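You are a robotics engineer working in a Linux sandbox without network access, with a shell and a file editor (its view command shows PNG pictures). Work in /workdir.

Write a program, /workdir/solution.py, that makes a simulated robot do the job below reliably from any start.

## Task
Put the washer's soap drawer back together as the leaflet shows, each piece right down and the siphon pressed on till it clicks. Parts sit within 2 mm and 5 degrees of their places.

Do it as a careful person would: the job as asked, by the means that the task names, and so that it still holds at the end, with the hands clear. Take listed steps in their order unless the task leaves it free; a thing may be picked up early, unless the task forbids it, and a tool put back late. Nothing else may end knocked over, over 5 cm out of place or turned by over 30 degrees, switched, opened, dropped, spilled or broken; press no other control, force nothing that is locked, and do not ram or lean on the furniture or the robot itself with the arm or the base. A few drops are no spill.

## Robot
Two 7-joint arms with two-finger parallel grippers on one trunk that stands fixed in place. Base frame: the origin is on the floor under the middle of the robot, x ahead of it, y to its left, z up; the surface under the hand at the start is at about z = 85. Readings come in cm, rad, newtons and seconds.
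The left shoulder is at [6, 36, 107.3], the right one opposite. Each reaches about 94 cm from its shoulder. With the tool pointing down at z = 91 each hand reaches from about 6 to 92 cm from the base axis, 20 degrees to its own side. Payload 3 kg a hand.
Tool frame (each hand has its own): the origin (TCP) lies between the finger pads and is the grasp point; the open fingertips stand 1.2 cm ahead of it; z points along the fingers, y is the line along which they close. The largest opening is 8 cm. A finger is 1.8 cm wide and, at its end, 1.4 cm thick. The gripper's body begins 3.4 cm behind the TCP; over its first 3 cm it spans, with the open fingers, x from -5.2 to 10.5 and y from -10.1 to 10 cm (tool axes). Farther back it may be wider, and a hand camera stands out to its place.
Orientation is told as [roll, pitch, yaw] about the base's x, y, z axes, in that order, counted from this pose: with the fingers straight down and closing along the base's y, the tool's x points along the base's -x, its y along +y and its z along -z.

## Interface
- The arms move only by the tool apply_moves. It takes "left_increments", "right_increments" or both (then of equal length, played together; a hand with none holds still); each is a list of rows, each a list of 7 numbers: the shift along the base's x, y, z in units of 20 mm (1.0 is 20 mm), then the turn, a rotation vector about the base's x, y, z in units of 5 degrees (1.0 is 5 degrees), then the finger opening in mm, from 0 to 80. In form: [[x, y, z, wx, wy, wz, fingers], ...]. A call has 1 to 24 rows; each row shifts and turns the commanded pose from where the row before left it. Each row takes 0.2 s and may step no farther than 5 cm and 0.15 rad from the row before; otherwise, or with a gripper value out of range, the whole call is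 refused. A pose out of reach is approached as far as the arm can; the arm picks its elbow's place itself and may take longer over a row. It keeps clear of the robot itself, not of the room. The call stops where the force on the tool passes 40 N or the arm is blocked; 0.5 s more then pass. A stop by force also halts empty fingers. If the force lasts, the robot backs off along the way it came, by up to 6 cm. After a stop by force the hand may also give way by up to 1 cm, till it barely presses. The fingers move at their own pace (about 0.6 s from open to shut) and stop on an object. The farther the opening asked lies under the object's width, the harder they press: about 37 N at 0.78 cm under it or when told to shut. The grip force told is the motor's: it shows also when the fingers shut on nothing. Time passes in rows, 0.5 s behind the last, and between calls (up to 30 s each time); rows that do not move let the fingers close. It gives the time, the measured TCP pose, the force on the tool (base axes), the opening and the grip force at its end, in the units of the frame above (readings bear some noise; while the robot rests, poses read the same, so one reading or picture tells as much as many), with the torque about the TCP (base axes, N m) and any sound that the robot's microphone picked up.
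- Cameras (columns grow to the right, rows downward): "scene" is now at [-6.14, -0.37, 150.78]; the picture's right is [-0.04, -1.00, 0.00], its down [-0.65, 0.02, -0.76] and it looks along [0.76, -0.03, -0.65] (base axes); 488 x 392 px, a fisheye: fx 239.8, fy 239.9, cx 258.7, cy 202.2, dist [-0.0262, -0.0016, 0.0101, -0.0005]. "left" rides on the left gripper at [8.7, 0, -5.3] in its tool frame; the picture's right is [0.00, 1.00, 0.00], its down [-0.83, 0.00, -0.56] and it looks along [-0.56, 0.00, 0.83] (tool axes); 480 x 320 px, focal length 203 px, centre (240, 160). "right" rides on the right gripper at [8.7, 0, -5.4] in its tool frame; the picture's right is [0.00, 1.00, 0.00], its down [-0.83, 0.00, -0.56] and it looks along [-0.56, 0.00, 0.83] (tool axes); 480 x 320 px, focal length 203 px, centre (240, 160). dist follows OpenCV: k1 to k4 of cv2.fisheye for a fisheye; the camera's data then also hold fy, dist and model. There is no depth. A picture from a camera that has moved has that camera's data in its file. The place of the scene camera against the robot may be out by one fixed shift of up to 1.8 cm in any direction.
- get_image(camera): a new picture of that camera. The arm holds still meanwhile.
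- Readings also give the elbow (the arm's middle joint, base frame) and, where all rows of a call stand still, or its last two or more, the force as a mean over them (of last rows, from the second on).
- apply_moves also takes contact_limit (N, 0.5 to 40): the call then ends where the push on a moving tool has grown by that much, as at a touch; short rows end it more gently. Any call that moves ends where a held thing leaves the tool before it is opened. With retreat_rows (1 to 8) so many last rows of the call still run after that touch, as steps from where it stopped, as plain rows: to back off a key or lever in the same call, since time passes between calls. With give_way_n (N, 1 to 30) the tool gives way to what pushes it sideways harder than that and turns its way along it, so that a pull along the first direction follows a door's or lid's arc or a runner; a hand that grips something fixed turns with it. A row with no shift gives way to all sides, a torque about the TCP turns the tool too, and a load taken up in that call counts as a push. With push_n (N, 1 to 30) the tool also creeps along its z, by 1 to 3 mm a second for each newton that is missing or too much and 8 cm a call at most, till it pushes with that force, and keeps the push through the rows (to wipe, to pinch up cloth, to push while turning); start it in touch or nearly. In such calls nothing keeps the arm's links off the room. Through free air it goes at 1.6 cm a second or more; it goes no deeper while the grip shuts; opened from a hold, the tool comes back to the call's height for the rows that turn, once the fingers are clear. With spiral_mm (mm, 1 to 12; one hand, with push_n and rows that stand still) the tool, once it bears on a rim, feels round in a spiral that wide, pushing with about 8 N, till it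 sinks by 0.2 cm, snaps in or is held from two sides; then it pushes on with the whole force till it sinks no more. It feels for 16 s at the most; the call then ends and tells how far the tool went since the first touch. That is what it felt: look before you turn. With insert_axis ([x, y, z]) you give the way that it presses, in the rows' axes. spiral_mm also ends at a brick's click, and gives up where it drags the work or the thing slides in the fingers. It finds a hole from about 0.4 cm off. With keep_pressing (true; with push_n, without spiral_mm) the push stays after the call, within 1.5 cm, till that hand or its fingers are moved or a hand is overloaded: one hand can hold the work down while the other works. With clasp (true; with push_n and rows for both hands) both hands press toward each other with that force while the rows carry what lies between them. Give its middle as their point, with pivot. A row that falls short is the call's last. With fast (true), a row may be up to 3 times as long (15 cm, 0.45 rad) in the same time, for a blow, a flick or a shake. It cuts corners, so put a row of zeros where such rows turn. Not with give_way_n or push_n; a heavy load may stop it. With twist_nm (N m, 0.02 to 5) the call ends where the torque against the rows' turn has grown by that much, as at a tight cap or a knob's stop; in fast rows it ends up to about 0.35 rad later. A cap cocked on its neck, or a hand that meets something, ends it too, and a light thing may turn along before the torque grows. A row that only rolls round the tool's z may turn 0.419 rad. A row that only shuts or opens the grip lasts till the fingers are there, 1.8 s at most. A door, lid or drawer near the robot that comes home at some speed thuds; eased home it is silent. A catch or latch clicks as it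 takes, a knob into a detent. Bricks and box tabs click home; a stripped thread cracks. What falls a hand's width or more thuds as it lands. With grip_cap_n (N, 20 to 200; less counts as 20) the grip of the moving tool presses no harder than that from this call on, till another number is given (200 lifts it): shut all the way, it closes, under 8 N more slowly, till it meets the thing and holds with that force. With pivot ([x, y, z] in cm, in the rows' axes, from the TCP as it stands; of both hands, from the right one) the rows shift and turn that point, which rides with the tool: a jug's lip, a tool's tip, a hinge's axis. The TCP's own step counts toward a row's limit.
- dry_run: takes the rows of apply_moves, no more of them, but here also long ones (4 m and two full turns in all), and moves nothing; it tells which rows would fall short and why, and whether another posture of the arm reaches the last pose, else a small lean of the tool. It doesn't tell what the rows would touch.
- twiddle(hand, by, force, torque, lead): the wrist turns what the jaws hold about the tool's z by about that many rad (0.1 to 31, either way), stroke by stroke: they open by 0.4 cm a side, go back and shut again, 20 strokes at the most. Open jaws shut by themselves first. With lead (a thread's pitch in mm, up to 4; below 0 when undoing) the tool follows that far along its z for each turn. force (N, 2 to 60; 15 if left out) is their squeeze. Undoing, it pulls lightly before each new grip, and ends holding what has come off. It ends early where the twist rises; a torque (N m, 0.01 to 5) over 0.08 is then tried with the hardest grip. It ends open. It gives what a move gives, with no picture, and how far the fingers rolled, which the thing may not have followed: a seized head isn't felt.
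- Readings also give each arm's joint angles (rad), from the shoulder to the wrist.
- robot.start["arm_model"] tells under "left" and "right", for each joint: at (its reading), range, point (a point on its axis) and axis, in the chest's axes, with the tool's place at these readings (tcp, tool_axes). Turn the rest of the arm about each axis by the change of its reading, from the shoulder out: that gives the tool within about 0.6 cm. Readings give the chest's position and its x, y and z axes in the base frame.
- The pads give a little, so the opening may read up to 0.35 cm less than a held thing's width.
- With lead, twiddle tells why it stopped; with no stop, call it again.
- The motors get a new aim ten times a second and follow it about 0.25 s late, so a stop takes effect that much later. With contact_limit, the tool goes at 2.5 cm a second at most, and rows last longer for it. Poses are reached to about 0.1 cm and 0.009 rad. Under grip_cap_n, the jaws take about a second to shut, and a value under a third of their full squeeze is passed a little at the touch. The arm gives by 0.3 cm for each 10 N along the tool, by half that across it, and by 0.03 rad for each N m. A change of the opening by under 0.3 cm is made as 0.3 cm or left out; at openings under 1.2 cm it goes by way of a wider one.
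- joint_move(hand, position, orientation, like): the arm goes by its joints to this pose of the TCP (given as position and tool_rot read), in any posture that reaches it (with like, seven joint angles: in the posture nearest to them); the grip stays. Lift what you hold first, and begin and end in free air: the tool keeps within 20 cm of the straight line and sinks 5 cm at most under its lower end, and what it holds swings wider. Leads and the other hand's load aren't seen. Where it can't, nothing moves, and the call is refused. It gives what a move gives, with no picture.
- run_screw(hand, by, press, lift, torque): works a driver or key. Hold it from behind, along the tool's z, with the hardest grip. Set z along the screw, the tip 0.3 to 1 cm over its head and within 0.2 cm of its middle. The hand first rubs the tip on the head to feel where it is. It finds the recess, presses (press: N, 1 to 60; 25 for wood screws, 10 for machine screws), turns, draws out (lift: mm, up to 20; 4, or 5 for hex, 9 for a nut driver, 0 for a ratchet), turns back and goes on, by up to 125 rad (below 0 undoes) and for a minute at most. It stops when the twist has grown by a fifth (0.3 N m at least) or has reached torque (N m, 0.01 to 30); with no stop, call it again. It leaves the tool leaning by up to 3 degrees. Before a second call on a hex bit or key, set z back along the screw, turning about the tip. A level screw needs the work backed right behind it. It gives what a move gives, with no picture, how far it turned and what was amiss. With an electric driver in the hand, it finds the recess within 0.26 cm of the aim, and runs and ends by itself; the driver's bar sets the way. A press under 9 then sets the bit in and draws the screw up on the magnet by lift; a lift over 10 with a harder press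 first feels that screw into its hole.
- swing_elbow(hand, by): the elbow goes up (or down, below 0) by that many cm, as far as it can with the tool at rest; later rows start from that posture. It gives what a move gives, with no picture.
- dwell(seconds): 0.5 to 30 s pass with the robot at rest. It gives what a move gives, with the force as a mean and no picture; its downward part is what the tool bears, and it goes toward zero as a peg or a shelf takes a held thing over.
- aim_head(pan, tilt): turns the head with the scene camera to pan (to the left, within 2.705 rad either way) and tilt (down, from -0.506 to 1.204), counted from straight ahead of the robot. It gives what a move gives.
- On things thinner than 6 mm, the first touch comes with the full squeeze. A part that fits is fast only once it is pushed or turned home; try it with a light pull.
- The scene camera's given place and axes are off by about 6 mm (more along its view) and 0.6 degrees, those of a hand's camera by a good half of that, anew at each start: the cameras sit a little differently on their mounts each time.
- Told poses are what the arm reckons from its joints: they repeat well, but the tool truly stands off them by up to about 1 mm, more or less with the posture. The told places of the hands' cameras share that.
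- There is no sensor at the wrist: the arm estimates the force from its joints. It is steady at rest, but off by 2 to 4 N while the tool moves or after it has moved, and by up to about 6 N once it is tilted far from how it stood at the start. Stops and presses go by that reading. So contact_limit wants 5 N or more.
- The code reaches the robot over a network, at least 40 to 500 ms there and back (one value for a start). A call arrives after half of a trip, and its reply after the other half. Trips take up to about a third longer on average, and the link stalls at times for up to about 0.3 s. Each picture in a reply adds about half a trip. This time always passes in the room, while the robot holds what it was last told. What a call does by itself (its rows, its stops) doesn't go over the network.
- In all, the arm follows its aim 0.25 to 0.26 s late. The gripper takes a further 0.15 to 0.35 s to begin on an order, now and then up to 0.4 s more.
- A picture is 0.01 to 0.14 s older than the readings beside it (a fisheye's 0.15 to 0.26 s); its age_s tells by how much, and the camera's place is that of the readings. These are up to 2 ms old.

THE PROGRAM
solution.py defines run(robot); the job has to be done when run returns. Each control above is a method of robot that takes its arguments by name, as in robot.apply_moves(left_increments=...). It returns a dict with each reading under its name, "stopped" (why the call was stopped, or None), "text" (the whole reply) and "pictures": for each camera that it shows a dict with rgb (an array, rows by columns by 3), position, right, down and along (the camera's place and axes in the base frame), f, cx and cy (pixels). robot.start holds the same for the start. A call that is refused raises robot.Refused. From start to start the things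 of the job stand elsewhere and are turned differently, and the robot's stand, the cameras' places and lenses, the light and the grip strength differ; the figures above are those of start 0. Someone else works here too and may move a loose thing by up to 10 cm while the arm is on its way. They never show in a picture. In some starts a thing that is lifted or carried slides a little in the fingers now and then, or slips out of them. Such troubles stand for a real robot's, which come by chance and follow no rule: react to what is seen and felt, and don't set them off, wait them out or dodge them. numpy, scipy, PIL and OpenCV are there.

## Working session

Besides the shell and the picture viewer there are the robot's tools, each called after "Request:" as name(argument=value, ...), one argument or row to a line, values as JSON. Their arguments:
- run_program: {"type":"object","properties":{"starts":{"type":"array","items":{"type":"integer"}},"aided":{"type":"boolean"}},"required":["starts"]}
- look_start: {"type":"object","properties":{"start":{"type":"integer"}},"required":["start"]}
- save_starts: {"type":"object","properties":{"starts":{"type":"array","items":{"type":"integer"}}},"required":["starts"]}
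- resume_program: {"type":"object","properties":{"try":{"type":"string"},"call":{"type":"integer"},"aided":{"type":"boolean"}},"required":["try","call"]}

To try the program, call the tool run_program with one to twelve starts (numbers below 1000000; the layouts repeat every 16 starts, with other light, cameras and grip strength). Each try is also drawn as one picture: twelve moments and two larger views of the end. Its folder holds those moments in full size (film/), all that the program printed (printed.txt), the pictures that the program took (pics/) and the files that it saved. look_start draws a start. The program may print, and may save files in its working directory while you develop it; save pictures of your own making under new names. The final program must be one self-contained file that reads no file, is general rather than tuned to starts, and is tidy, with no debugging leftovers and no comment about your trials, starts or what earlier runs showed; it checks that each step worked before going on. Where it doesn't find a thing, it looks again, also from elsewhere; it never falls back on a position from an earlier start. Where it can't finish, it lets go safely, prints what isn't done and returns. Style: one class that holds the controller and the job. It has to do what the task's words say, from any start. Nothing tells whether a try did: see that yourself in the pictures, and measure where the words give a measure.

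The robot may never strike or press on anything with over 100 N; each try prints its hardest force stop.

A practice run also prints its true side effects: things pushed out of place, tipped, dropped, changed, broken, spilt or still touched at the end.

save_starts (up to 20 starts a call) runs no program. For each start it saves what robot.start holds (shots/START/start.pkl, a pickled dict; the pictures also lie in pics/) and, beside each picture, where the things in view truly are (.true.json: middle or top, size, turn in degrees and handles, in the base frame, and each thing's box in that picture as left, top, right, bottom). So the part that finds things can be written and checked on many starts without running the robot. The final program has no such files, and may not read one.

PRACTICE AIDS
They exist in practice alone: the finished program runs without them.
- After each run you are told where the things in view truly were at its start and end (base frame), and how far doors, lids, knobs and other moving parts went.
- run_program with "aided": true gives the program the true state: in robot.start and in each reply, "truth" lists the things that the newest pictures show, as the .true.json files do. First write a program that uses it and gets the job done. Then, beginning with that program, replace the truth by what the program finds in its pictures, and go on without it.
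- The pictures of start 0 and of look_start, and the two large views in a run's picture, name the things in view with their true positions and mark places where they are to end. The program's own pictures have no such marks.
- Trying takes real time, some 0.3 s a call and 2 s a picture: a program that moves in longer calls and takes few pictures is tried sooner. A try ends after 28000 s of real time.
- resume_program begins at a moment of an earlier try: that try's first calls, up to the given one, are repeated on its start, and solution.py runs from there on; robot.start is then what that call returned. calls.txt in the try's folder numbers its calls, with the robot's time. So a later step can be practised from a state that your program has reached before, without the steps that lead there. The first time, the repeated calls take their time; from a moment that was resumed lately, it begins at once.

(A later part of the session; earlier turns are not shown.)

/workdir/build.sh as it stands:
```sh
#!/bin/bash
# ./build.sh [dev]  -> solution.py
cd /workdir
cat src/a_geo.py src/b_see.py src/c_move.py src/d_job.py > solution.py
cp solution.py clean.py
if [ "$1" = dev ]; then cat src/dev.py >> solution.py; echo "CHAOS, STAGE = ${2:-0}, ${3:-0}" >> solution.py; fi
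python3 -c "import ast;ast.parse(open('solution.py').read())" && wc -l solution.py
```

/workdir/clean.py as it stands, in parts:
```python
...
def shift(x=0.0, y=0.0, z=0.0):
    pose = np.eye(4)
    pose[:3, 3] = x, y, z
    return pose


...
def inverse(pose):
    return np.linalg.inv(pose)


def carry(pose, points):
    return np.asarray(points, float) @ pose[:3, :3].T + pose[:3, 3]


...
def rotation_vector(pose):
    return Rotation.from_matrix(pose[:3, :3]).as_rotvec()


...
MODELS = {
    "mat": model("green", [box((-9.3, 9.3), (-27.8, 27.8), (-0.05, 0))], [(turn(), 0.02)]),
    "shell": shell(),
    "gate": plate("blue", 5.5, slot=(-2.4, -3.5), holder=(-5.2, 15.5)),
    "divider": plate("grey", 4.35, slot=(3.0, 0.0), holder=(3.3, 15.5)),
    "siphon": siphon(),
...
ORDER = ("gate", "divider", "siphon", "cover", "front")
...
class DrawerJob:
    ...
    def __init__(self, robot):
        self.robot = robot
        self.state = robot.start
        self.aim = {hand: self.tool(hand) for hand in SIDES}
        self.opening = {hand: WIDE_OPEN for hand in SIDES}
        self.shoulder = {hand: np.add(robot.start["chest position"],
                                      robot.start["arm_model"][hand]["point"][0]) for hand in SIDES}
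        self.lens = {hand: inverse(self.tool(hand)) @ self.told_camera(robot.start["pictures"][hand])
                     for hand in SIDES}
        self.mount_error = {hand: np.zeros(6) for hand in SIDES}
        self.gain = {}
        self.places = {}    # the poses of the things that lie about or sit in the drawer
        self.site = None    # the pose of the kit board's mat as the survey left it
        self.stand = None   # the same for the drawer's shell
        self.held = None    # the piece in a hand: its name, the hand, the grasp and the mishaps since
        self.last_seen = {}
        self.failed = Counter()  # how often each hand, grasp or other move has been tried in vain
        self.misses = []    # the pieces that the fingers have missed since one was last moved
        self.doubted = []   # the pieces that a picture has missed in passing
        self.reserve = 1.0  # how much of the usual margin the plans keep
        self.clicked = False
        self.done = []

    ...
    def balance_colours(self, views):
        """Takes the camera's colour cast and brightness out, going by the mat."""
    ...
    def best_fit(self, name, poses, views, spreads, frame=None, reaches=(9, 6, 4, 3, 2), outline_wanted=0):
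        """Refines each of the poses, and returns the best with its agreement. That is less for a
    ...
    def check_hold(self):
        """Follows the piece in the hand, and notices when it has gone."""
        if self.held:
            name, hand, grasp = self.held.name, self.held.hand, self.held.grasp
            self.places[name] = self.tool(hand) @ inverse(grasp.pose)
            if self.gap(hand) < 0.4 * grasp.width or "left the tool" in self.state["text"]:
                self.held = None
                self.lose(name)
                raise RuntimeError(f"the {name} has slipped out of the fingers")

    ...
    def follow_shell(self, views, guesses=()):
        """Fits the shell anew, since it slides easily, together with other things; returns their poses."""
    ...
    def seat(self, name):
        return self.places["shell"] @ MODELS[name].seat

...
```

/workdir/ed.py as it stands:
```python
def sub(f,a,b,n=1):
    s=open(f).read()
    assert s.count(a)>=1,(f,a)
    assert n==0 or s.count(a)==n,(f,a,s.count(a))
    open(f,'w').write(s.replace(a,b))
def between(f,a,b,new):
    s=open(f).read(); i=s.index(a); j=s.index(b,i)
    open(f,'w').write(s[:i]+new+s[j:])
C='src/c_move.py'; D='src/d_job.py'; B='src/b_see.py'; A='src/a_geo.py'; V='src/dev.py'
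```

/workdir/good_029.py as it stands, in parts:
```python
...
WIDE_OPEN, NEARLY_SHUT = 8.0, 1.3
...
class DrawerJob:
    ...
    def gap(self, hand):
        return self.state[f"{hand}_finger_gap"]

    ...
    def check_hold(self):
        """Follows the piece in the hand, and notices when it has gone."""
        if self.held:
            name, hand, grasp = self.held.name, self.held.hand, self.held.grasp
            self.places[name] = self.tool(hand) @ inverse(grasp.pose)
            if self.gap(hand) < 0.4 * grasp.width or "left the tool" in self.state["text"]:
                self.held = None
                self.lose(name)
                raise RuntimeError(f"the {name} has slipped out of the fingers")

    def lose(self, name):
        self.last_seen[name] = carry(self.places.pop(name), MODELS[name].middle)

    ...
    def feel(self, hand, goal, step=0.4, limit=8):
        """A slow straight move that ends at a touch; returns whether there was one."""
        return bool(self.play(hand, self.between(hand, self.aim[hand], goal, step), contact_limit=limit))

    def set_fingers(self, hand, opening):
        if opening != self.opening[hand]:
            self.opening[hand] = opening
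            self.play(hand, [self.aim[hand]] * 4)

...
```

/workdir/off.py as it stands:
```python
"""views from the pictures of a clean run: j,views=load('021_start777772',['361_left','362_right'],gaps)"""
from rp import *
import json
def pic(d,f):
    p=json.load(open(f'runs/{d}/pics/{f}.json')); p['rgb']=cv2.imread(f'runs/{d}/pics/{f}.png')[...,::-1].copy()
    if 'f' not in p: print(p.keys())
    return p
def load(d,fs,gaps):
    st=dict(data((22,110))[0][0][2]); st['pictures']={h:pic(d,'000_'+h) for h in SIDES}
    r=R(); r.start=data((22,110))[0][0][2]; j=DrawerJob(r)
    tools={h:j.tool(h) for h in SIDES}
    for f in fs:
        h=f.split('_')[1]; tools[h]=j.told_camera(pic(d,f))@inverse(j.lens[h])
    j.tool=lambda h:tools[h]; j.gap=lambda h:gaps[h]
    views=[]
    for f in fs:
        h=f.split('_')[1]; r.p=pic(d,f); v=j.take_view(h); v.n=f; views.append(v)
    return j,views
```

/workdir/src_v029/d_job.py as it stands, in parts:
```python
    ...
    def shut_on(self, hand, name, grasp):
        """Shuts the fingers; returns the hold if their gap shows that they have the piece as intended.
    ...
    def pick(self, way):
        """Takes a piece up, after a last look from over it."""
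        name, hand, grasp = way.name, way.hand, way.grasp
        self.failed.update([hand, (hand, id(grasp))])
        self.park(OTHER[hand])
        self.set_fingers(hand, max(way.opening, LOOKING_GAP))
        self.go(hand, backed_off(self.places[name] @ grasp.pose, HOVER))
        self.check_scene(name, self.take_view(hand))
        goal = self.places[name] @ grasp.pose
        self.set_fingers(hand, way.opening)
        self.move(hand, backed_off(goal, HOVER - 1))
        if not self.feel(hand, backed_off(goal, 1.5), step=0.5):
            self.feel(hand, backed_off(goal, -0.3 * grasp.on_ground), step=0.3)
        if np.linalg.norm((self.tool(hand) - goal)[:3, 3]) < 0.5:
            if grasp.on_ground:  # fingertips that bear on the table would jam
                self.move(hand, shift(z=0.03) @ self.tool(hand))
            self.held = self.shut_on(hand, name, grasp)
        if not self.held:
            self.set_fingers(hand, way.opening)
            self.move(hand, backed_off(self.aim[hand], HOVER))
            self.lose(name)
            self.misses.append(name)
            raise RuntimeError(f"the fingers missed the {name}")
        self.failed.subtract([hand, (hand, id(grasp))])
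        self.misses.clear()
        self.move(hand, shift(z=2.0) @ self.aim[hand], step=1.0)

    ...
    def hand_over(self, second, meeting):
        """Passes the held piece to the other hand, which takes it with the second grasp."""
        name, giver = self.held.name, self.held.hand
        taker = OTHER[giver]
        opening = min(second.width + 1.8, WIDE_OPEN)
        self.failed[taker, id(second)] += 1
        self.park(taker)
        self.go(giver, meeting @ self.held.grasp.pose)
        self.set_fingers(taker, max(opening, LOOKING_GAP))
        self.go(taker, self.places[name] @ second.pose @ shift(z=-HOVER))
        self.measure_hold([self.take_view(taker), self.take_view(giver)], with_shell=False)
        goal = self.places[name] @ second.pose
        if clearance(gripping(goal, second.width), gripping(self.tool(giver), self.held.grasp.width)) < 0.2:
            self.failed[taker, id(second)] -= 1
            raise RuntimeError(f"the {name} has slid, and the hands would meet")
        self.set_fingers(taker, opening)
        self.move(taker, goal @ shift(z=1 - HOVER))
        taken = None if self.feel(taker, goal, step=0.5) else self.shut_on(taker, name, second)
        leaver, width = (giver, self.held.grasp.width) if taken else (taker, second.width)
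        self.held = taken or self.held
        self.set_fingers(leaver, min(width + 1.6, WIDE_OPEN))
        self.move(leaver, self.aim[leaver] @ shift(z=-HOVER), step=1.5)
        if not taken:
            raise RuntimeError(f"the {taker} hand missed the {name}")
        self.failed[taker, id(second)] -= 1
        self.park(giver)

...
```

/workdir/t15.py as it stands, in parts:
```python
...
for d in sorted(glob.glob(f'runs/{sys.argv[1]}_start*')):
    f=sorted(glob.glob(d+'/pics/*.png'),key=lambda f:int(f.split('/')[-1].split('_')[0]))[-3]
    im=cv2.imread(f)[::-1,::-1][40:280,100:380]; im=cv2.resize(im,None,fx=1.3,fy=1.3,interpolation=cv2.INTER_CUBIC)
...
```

View /workdir/v/b.png

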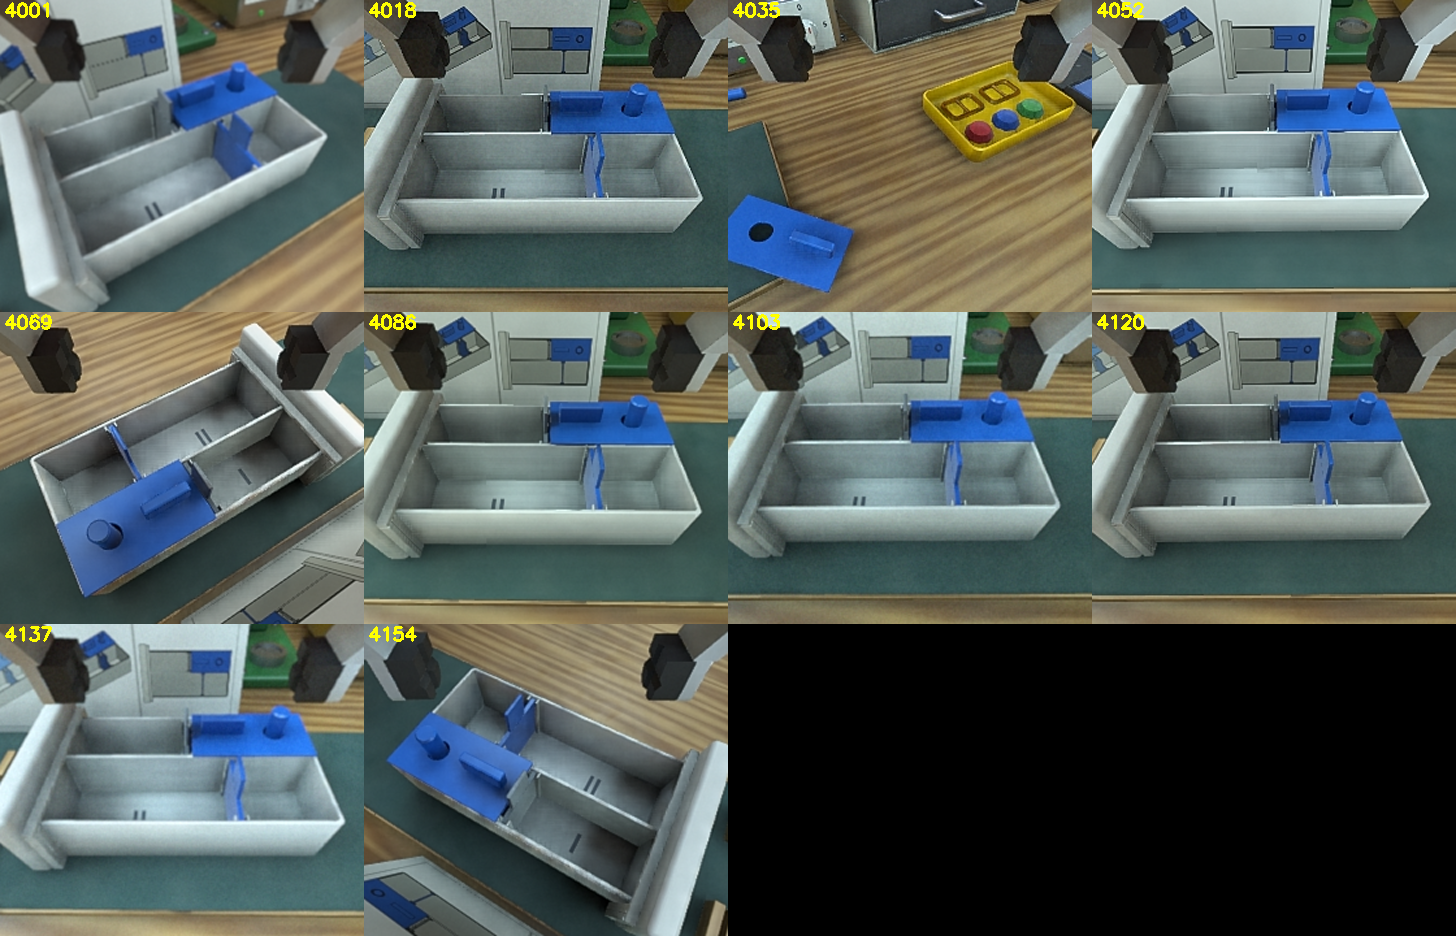

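```bash
cd /workdir && python3 - <<'E'
import glob,json,cv2,numpy as np
d='runs/029_start4035'
fs=sorted(glob.glob(d+'/pics/*.png'),key=lambda f:int(f.split('/')[-1].split('_')[0]))
for f in fs[36:50]:
    p=json.load(open(f[:-3]+'json')); print(f.split('/')[-1],np.round(p['position'],0),np.round(p['along'],1))
ims=[]
for f in fs[32:41]:
    im=cv2.imread(f)[::-1,::-1].copy(); cv2.putText(im,f.split('/')[-1],(4,16),0,.6,(0,255,255),2); ims.append(im)
cv2.imwrite('v/a.png',np.vstack([np.hstack(ims[i:i+3]) for i in range(0,9,3)]))
from off import *
fs=[f.split('/')[-1][:-4] for f in sorted(glob.glob('runs/029_start4069/pics/*.png'),key=lambda f:int(f.split('/')[-1].split('_')[0]))[-3:]]
j,vs=load('029_start4069',fs,{'left':8,'right':8})
j.places={'mat':shift(65.5,6,86.1),'shell':shift(65.5,4.9,86.1)}
j.balance_colours(vs); j.follow_shell(vs)
for n in ORDER: j.places[n]=j.seat(n)
for n in ('gate','divider'):
    q,a=j.best_fit(n,[j.seat(n)],vs,(0.3,0.3,0.3,0.05,0.05,0.05),reaches=(4,3,2)); print(n,round(a,2),carry(inverse(j.seat(n))@q,MODELS[n].middle)-MODELS[n].middle,np.degrees(rotation_vector(inverse(j.seat(n))@q)))
E
```

```text
230_left.png [ 42.  14. 107.] [ 0.3 -0.5 -0.8]
233_left.png [ 65.   8. 107.] [-0.5 -0.3 -0.8]
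238_left.png [ 37.  -8. 107.] [ 0.5  0.3 -0.8]
243_left.png [ 59. -14. 107.] [-0.3  0.5 -0.8]
247_left.png [ 65.  19. 107.] [-0.5 -0.3 -0.8]
251_left.png [ 41.  16. 111.] [ 0.4 -0.2 -0.9]
254_left.png [ 42.  -3. 107.] [ 0.3  0.5 -0.8]
258_left.png [ 50.  28. 107.] [-0.  -0.6 -0.8]
262_left.png [ 68.  20. 107.] [-0.  -0.6 -0.8]
265_left.png [ 52.   3. 107.] [ 0.6  0.  -0.8]
269_left.png [ 77.  -2. 111.] [-0.4  0.2 -0.9]
275_left.png [ 60. -11. 107.] [ 0.3  0.5 -0.8]
278_left.png [ 54.  -4. 107.] [ 0.6  0.  -0.8]
281_left.png [ 70.  13. 107.] [-0.  -0.6 -0.8]
gate 0.66 [ 0.13 -0.04  0.06] [-1.19  1.   -0.68]
divider 0.43 [-0.01 -0.08 -0.04] [-1.4   0.56 -0.03]
```

View /workdir/v/a.png

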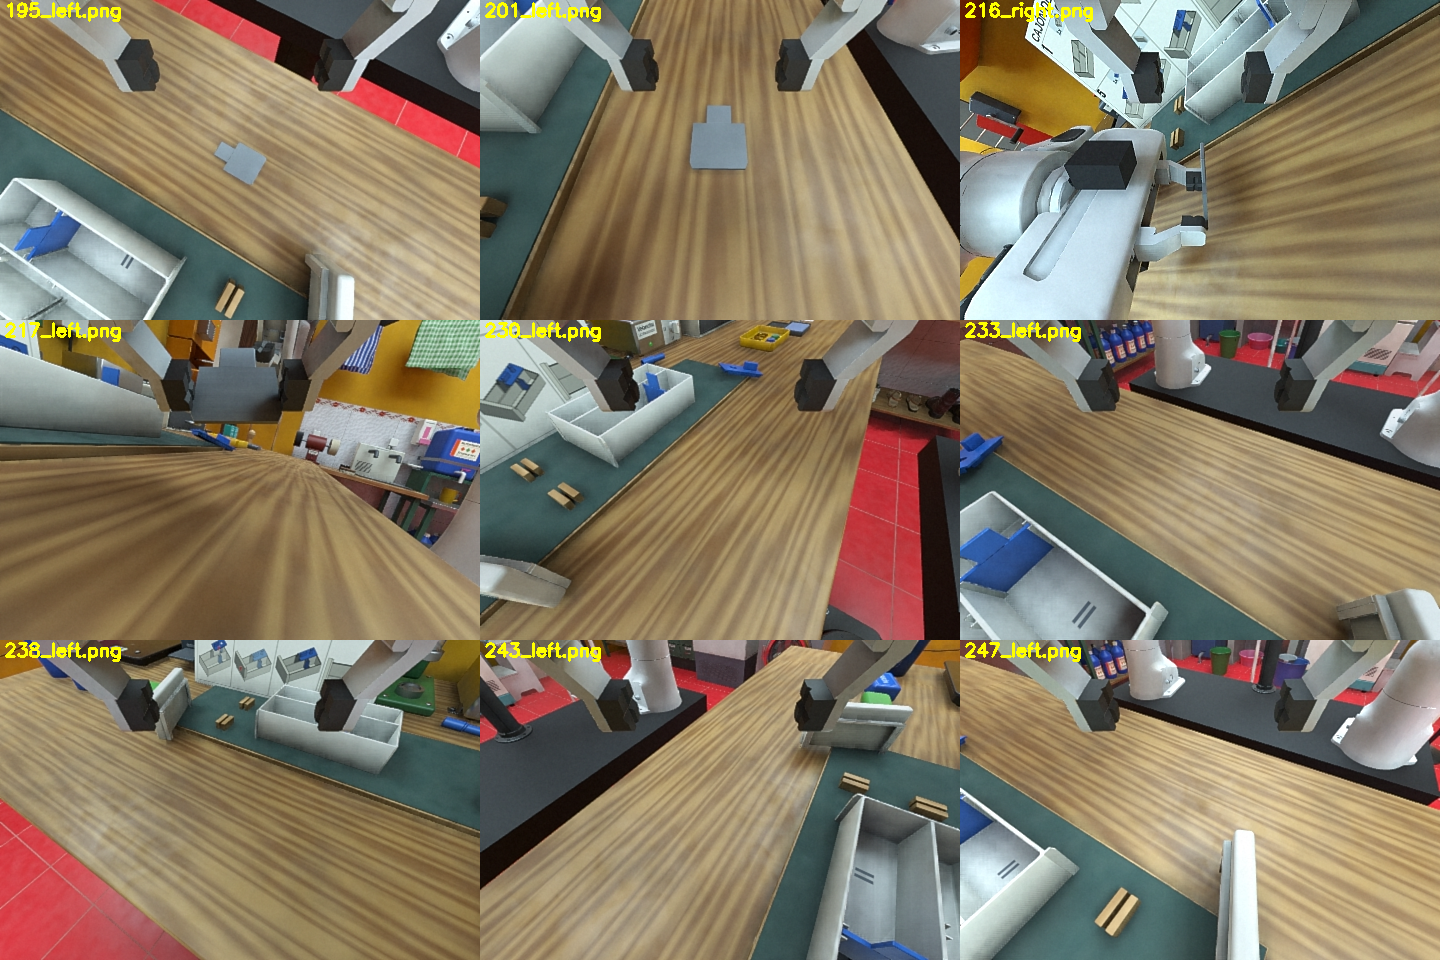

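```bash
cd /workdir && ls runs/029_start4035/film; python3 - <<'E'
import glob,json,cv2,numpy as np
d='runs/029_start4035'
fs=sorted(glob.glob(d+'/pics/*.png'),key=lambda f:int(f.split('/')[-1].split('_')[0]))
r=[f for f in fs[36:] if 'right' in f]; print([f.split('/')[-1] for f in r])
fm=sorted(glob.glob(d+'/film/*.png'))
ims=[]
for f in fm[8:11]:
    im=cv2.imread(f); print(im.shape); h,w=im.shape[:2]
    ims.append(cv2.resize(im[int(h*.2):int(h*.65),int(w*.5):],(480,320),interpolation=cv2.INTER_CUBIC))
for f in r[:3]:
    im=cv2.imread(f)[::-1,::-1].copy(); cv2.putText(im,f.split('/')[-1],(4,16),0,.6,(0,255,255),2); ims.append(im)
while len(ims)<6: ims.append(np.zeros_like(ims[0]))
cv2.imwrite('v/a.png',np.vstack([np.hstack(ims[i:i+3]) for i in range(0,6,3)]))
E
```

```text
00_0s.png
01_24s.png
02_61s.png
03_92s.png
04_149s.png
05_188s.png
06_273s.png
07_345s.png
08_431s.png
09_571s.png
10_818s.png
11_936s.png
['325_right.png', '329_right.png', '332_right.png', '337_right.png', '340_right.png', '343_right.png', '347_right.png', '350_right.png', '354_right.png', '358_right.png', '361_right.png', '365_right.png', '368_right.png', '371_right.png', '376_right.png', '379_right.png', '402_right.png', '406_right.png', '409_right.png', '413_right.png', '417_right.png', '420_right.png', '424_right.png', '427_right.png']
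(400, 640, 3)
(400, 640, 3)
(400, 640, 3)
```

View /workdir/v/a.png

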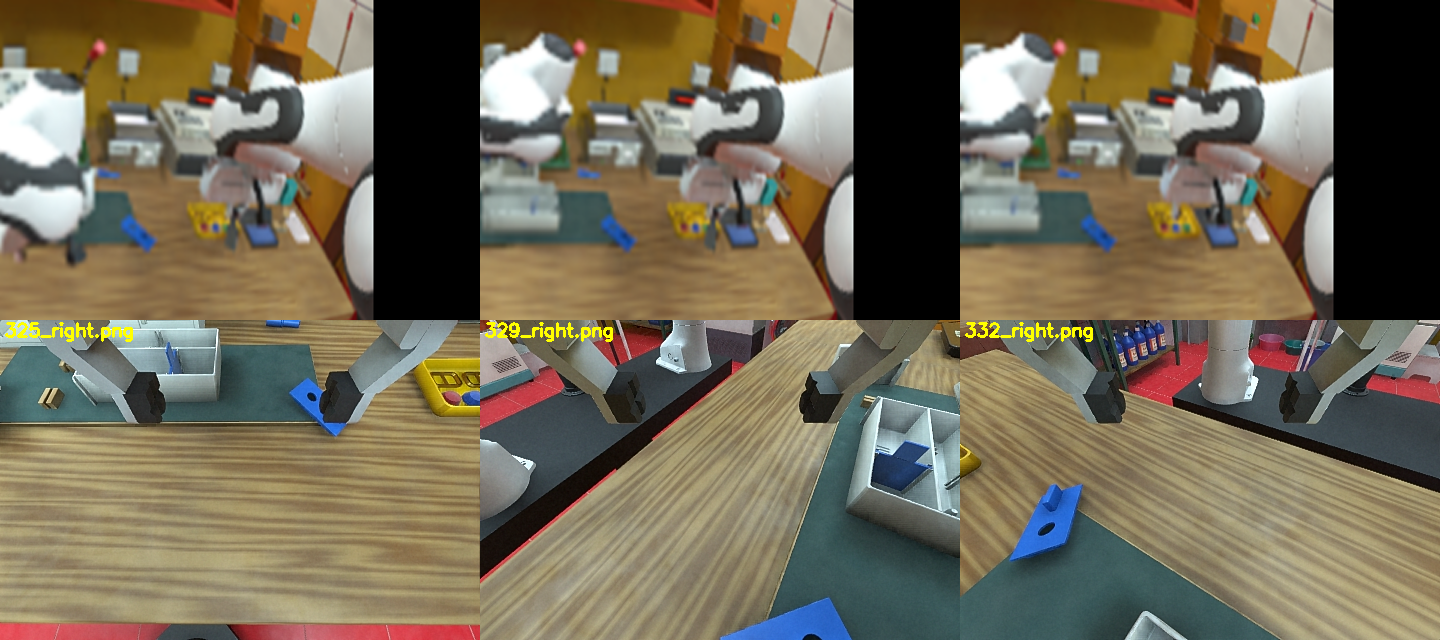

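```bash
cd /workdir && cat > p.py <<'E'
from ed import *
between(D,'''        taken = None if self.feel(taker, goal, step=0.5)''','''        self.set_fingers(leaver''','''        blocked = self.feel(taker, goal, step=0.5)
        given, self.held = self.held, None  # the shutting fingers may pluck the piece from the giver
        taken = None if blocked else self.shut_on(taker, name, second)
        leaver, width = (giver, given.grasp.width) if taken else (taker, second.width)
        self.held = taken or given
''')
sub(C,'''        """Follows the piece in the hand, and notices when it has gone."""''',
'''        """Follows the piece in the hand. When it has gone, the fingers part, so that it is not left caught."""''')
sub(C,'''                self.lose(name)
                raise RuntimeError(f"the {name} has slipped''','''                self.lose(name)
                self.set_fingers(hand, min(self.gap(hand) + NEARLY_SHUT, WIDE_OPEN))
                raise RuntimeError(f"the {name} has slipped''')
E
PYTHONPATH=. python3 p.py && sed -n '/def hand_over/,/def press/p' src/d_job.py
```

```text
    def hand_over(self, second, meeting):
        """Passes the held piece to the other hand, which takes it with the second grasp."""
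        name, giver = self.held.name, self.held.hand
        taker = OTHER[giver]
        opening = min(second.width + 1.8, WIDE_OPEN)
        self.failed[taker, id(second)] += 1
        self.park(taker)
        self.go(giver, meeting @ self.held.grasp.pose)
        self.set_fingers(taker, max(opening, LOOKING_GAP))
        self.go(taker, self.places[name] @ second.pose @ shift(z=-HOVER))
        self.measure_hold([self.take_view(taker), self.take_view(giver)], with_shell=False)
        goal = self.places[name] @ second.pose
        if clearance(gripping(goal, second.width), gripping(self.tool(giver), self.held.grasp.width)) < 0.2:
            self.failed[taker, id(second)] -= 1
            raise RuntimeError(f"the {name} has slid, and the hands would meet")
        self.set_fingers(taker, opening)
        self.move(taker, goal @ shift(z=1 - HOVER))
        blocked = self.feel(taker, goal, step=0.5)
        given, self.held = self.held, None  # the shutting fingers may pluck the piece from the giver
        taken = None if blocked else self.shut_on(taker, name, second)
        leaver, width = (giver, given.grasp.width) if taken else (taker, second.width)
        self.held = taken or given
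        self.set_fingers(leaver, min(width + 1.6, WIDE_OPEN))
        self.move(leaver, self.aim[leaver] @ shift(z=-HOVER), step=1.5)
        if not taken:
            raise RuntimeError(f"the {taker} hand missed the {name}")
        self.failed[taker, id(second)] -= 1
        self.park(giver)

    def press(self, hand):
```

```bash
cd /workdir && cat > p.py <<'E'
from ed import *
sub(C,'''or "left the tool" in self.state["text"]:''','''or f"({hand} hand): the held thing left" in self.state["text"]:''')
E
PYTHONPATH=. python3 p.py && grep -ho "stopped in row [0-9]* ([a-z ]*): the held thing left\|.\{30\}left the tool" runs/0[12]*/dev.txt | sed -E 's/[0-9]+/N/g' | sort | uniq -c; ./build.sh dev 0 0; awk 'length>120' clean.py
```

```text
     43 stopped in row N (left hand): the held thing left
     26 stopped in row N (right hand): the held thing left
1913 solution.py
```

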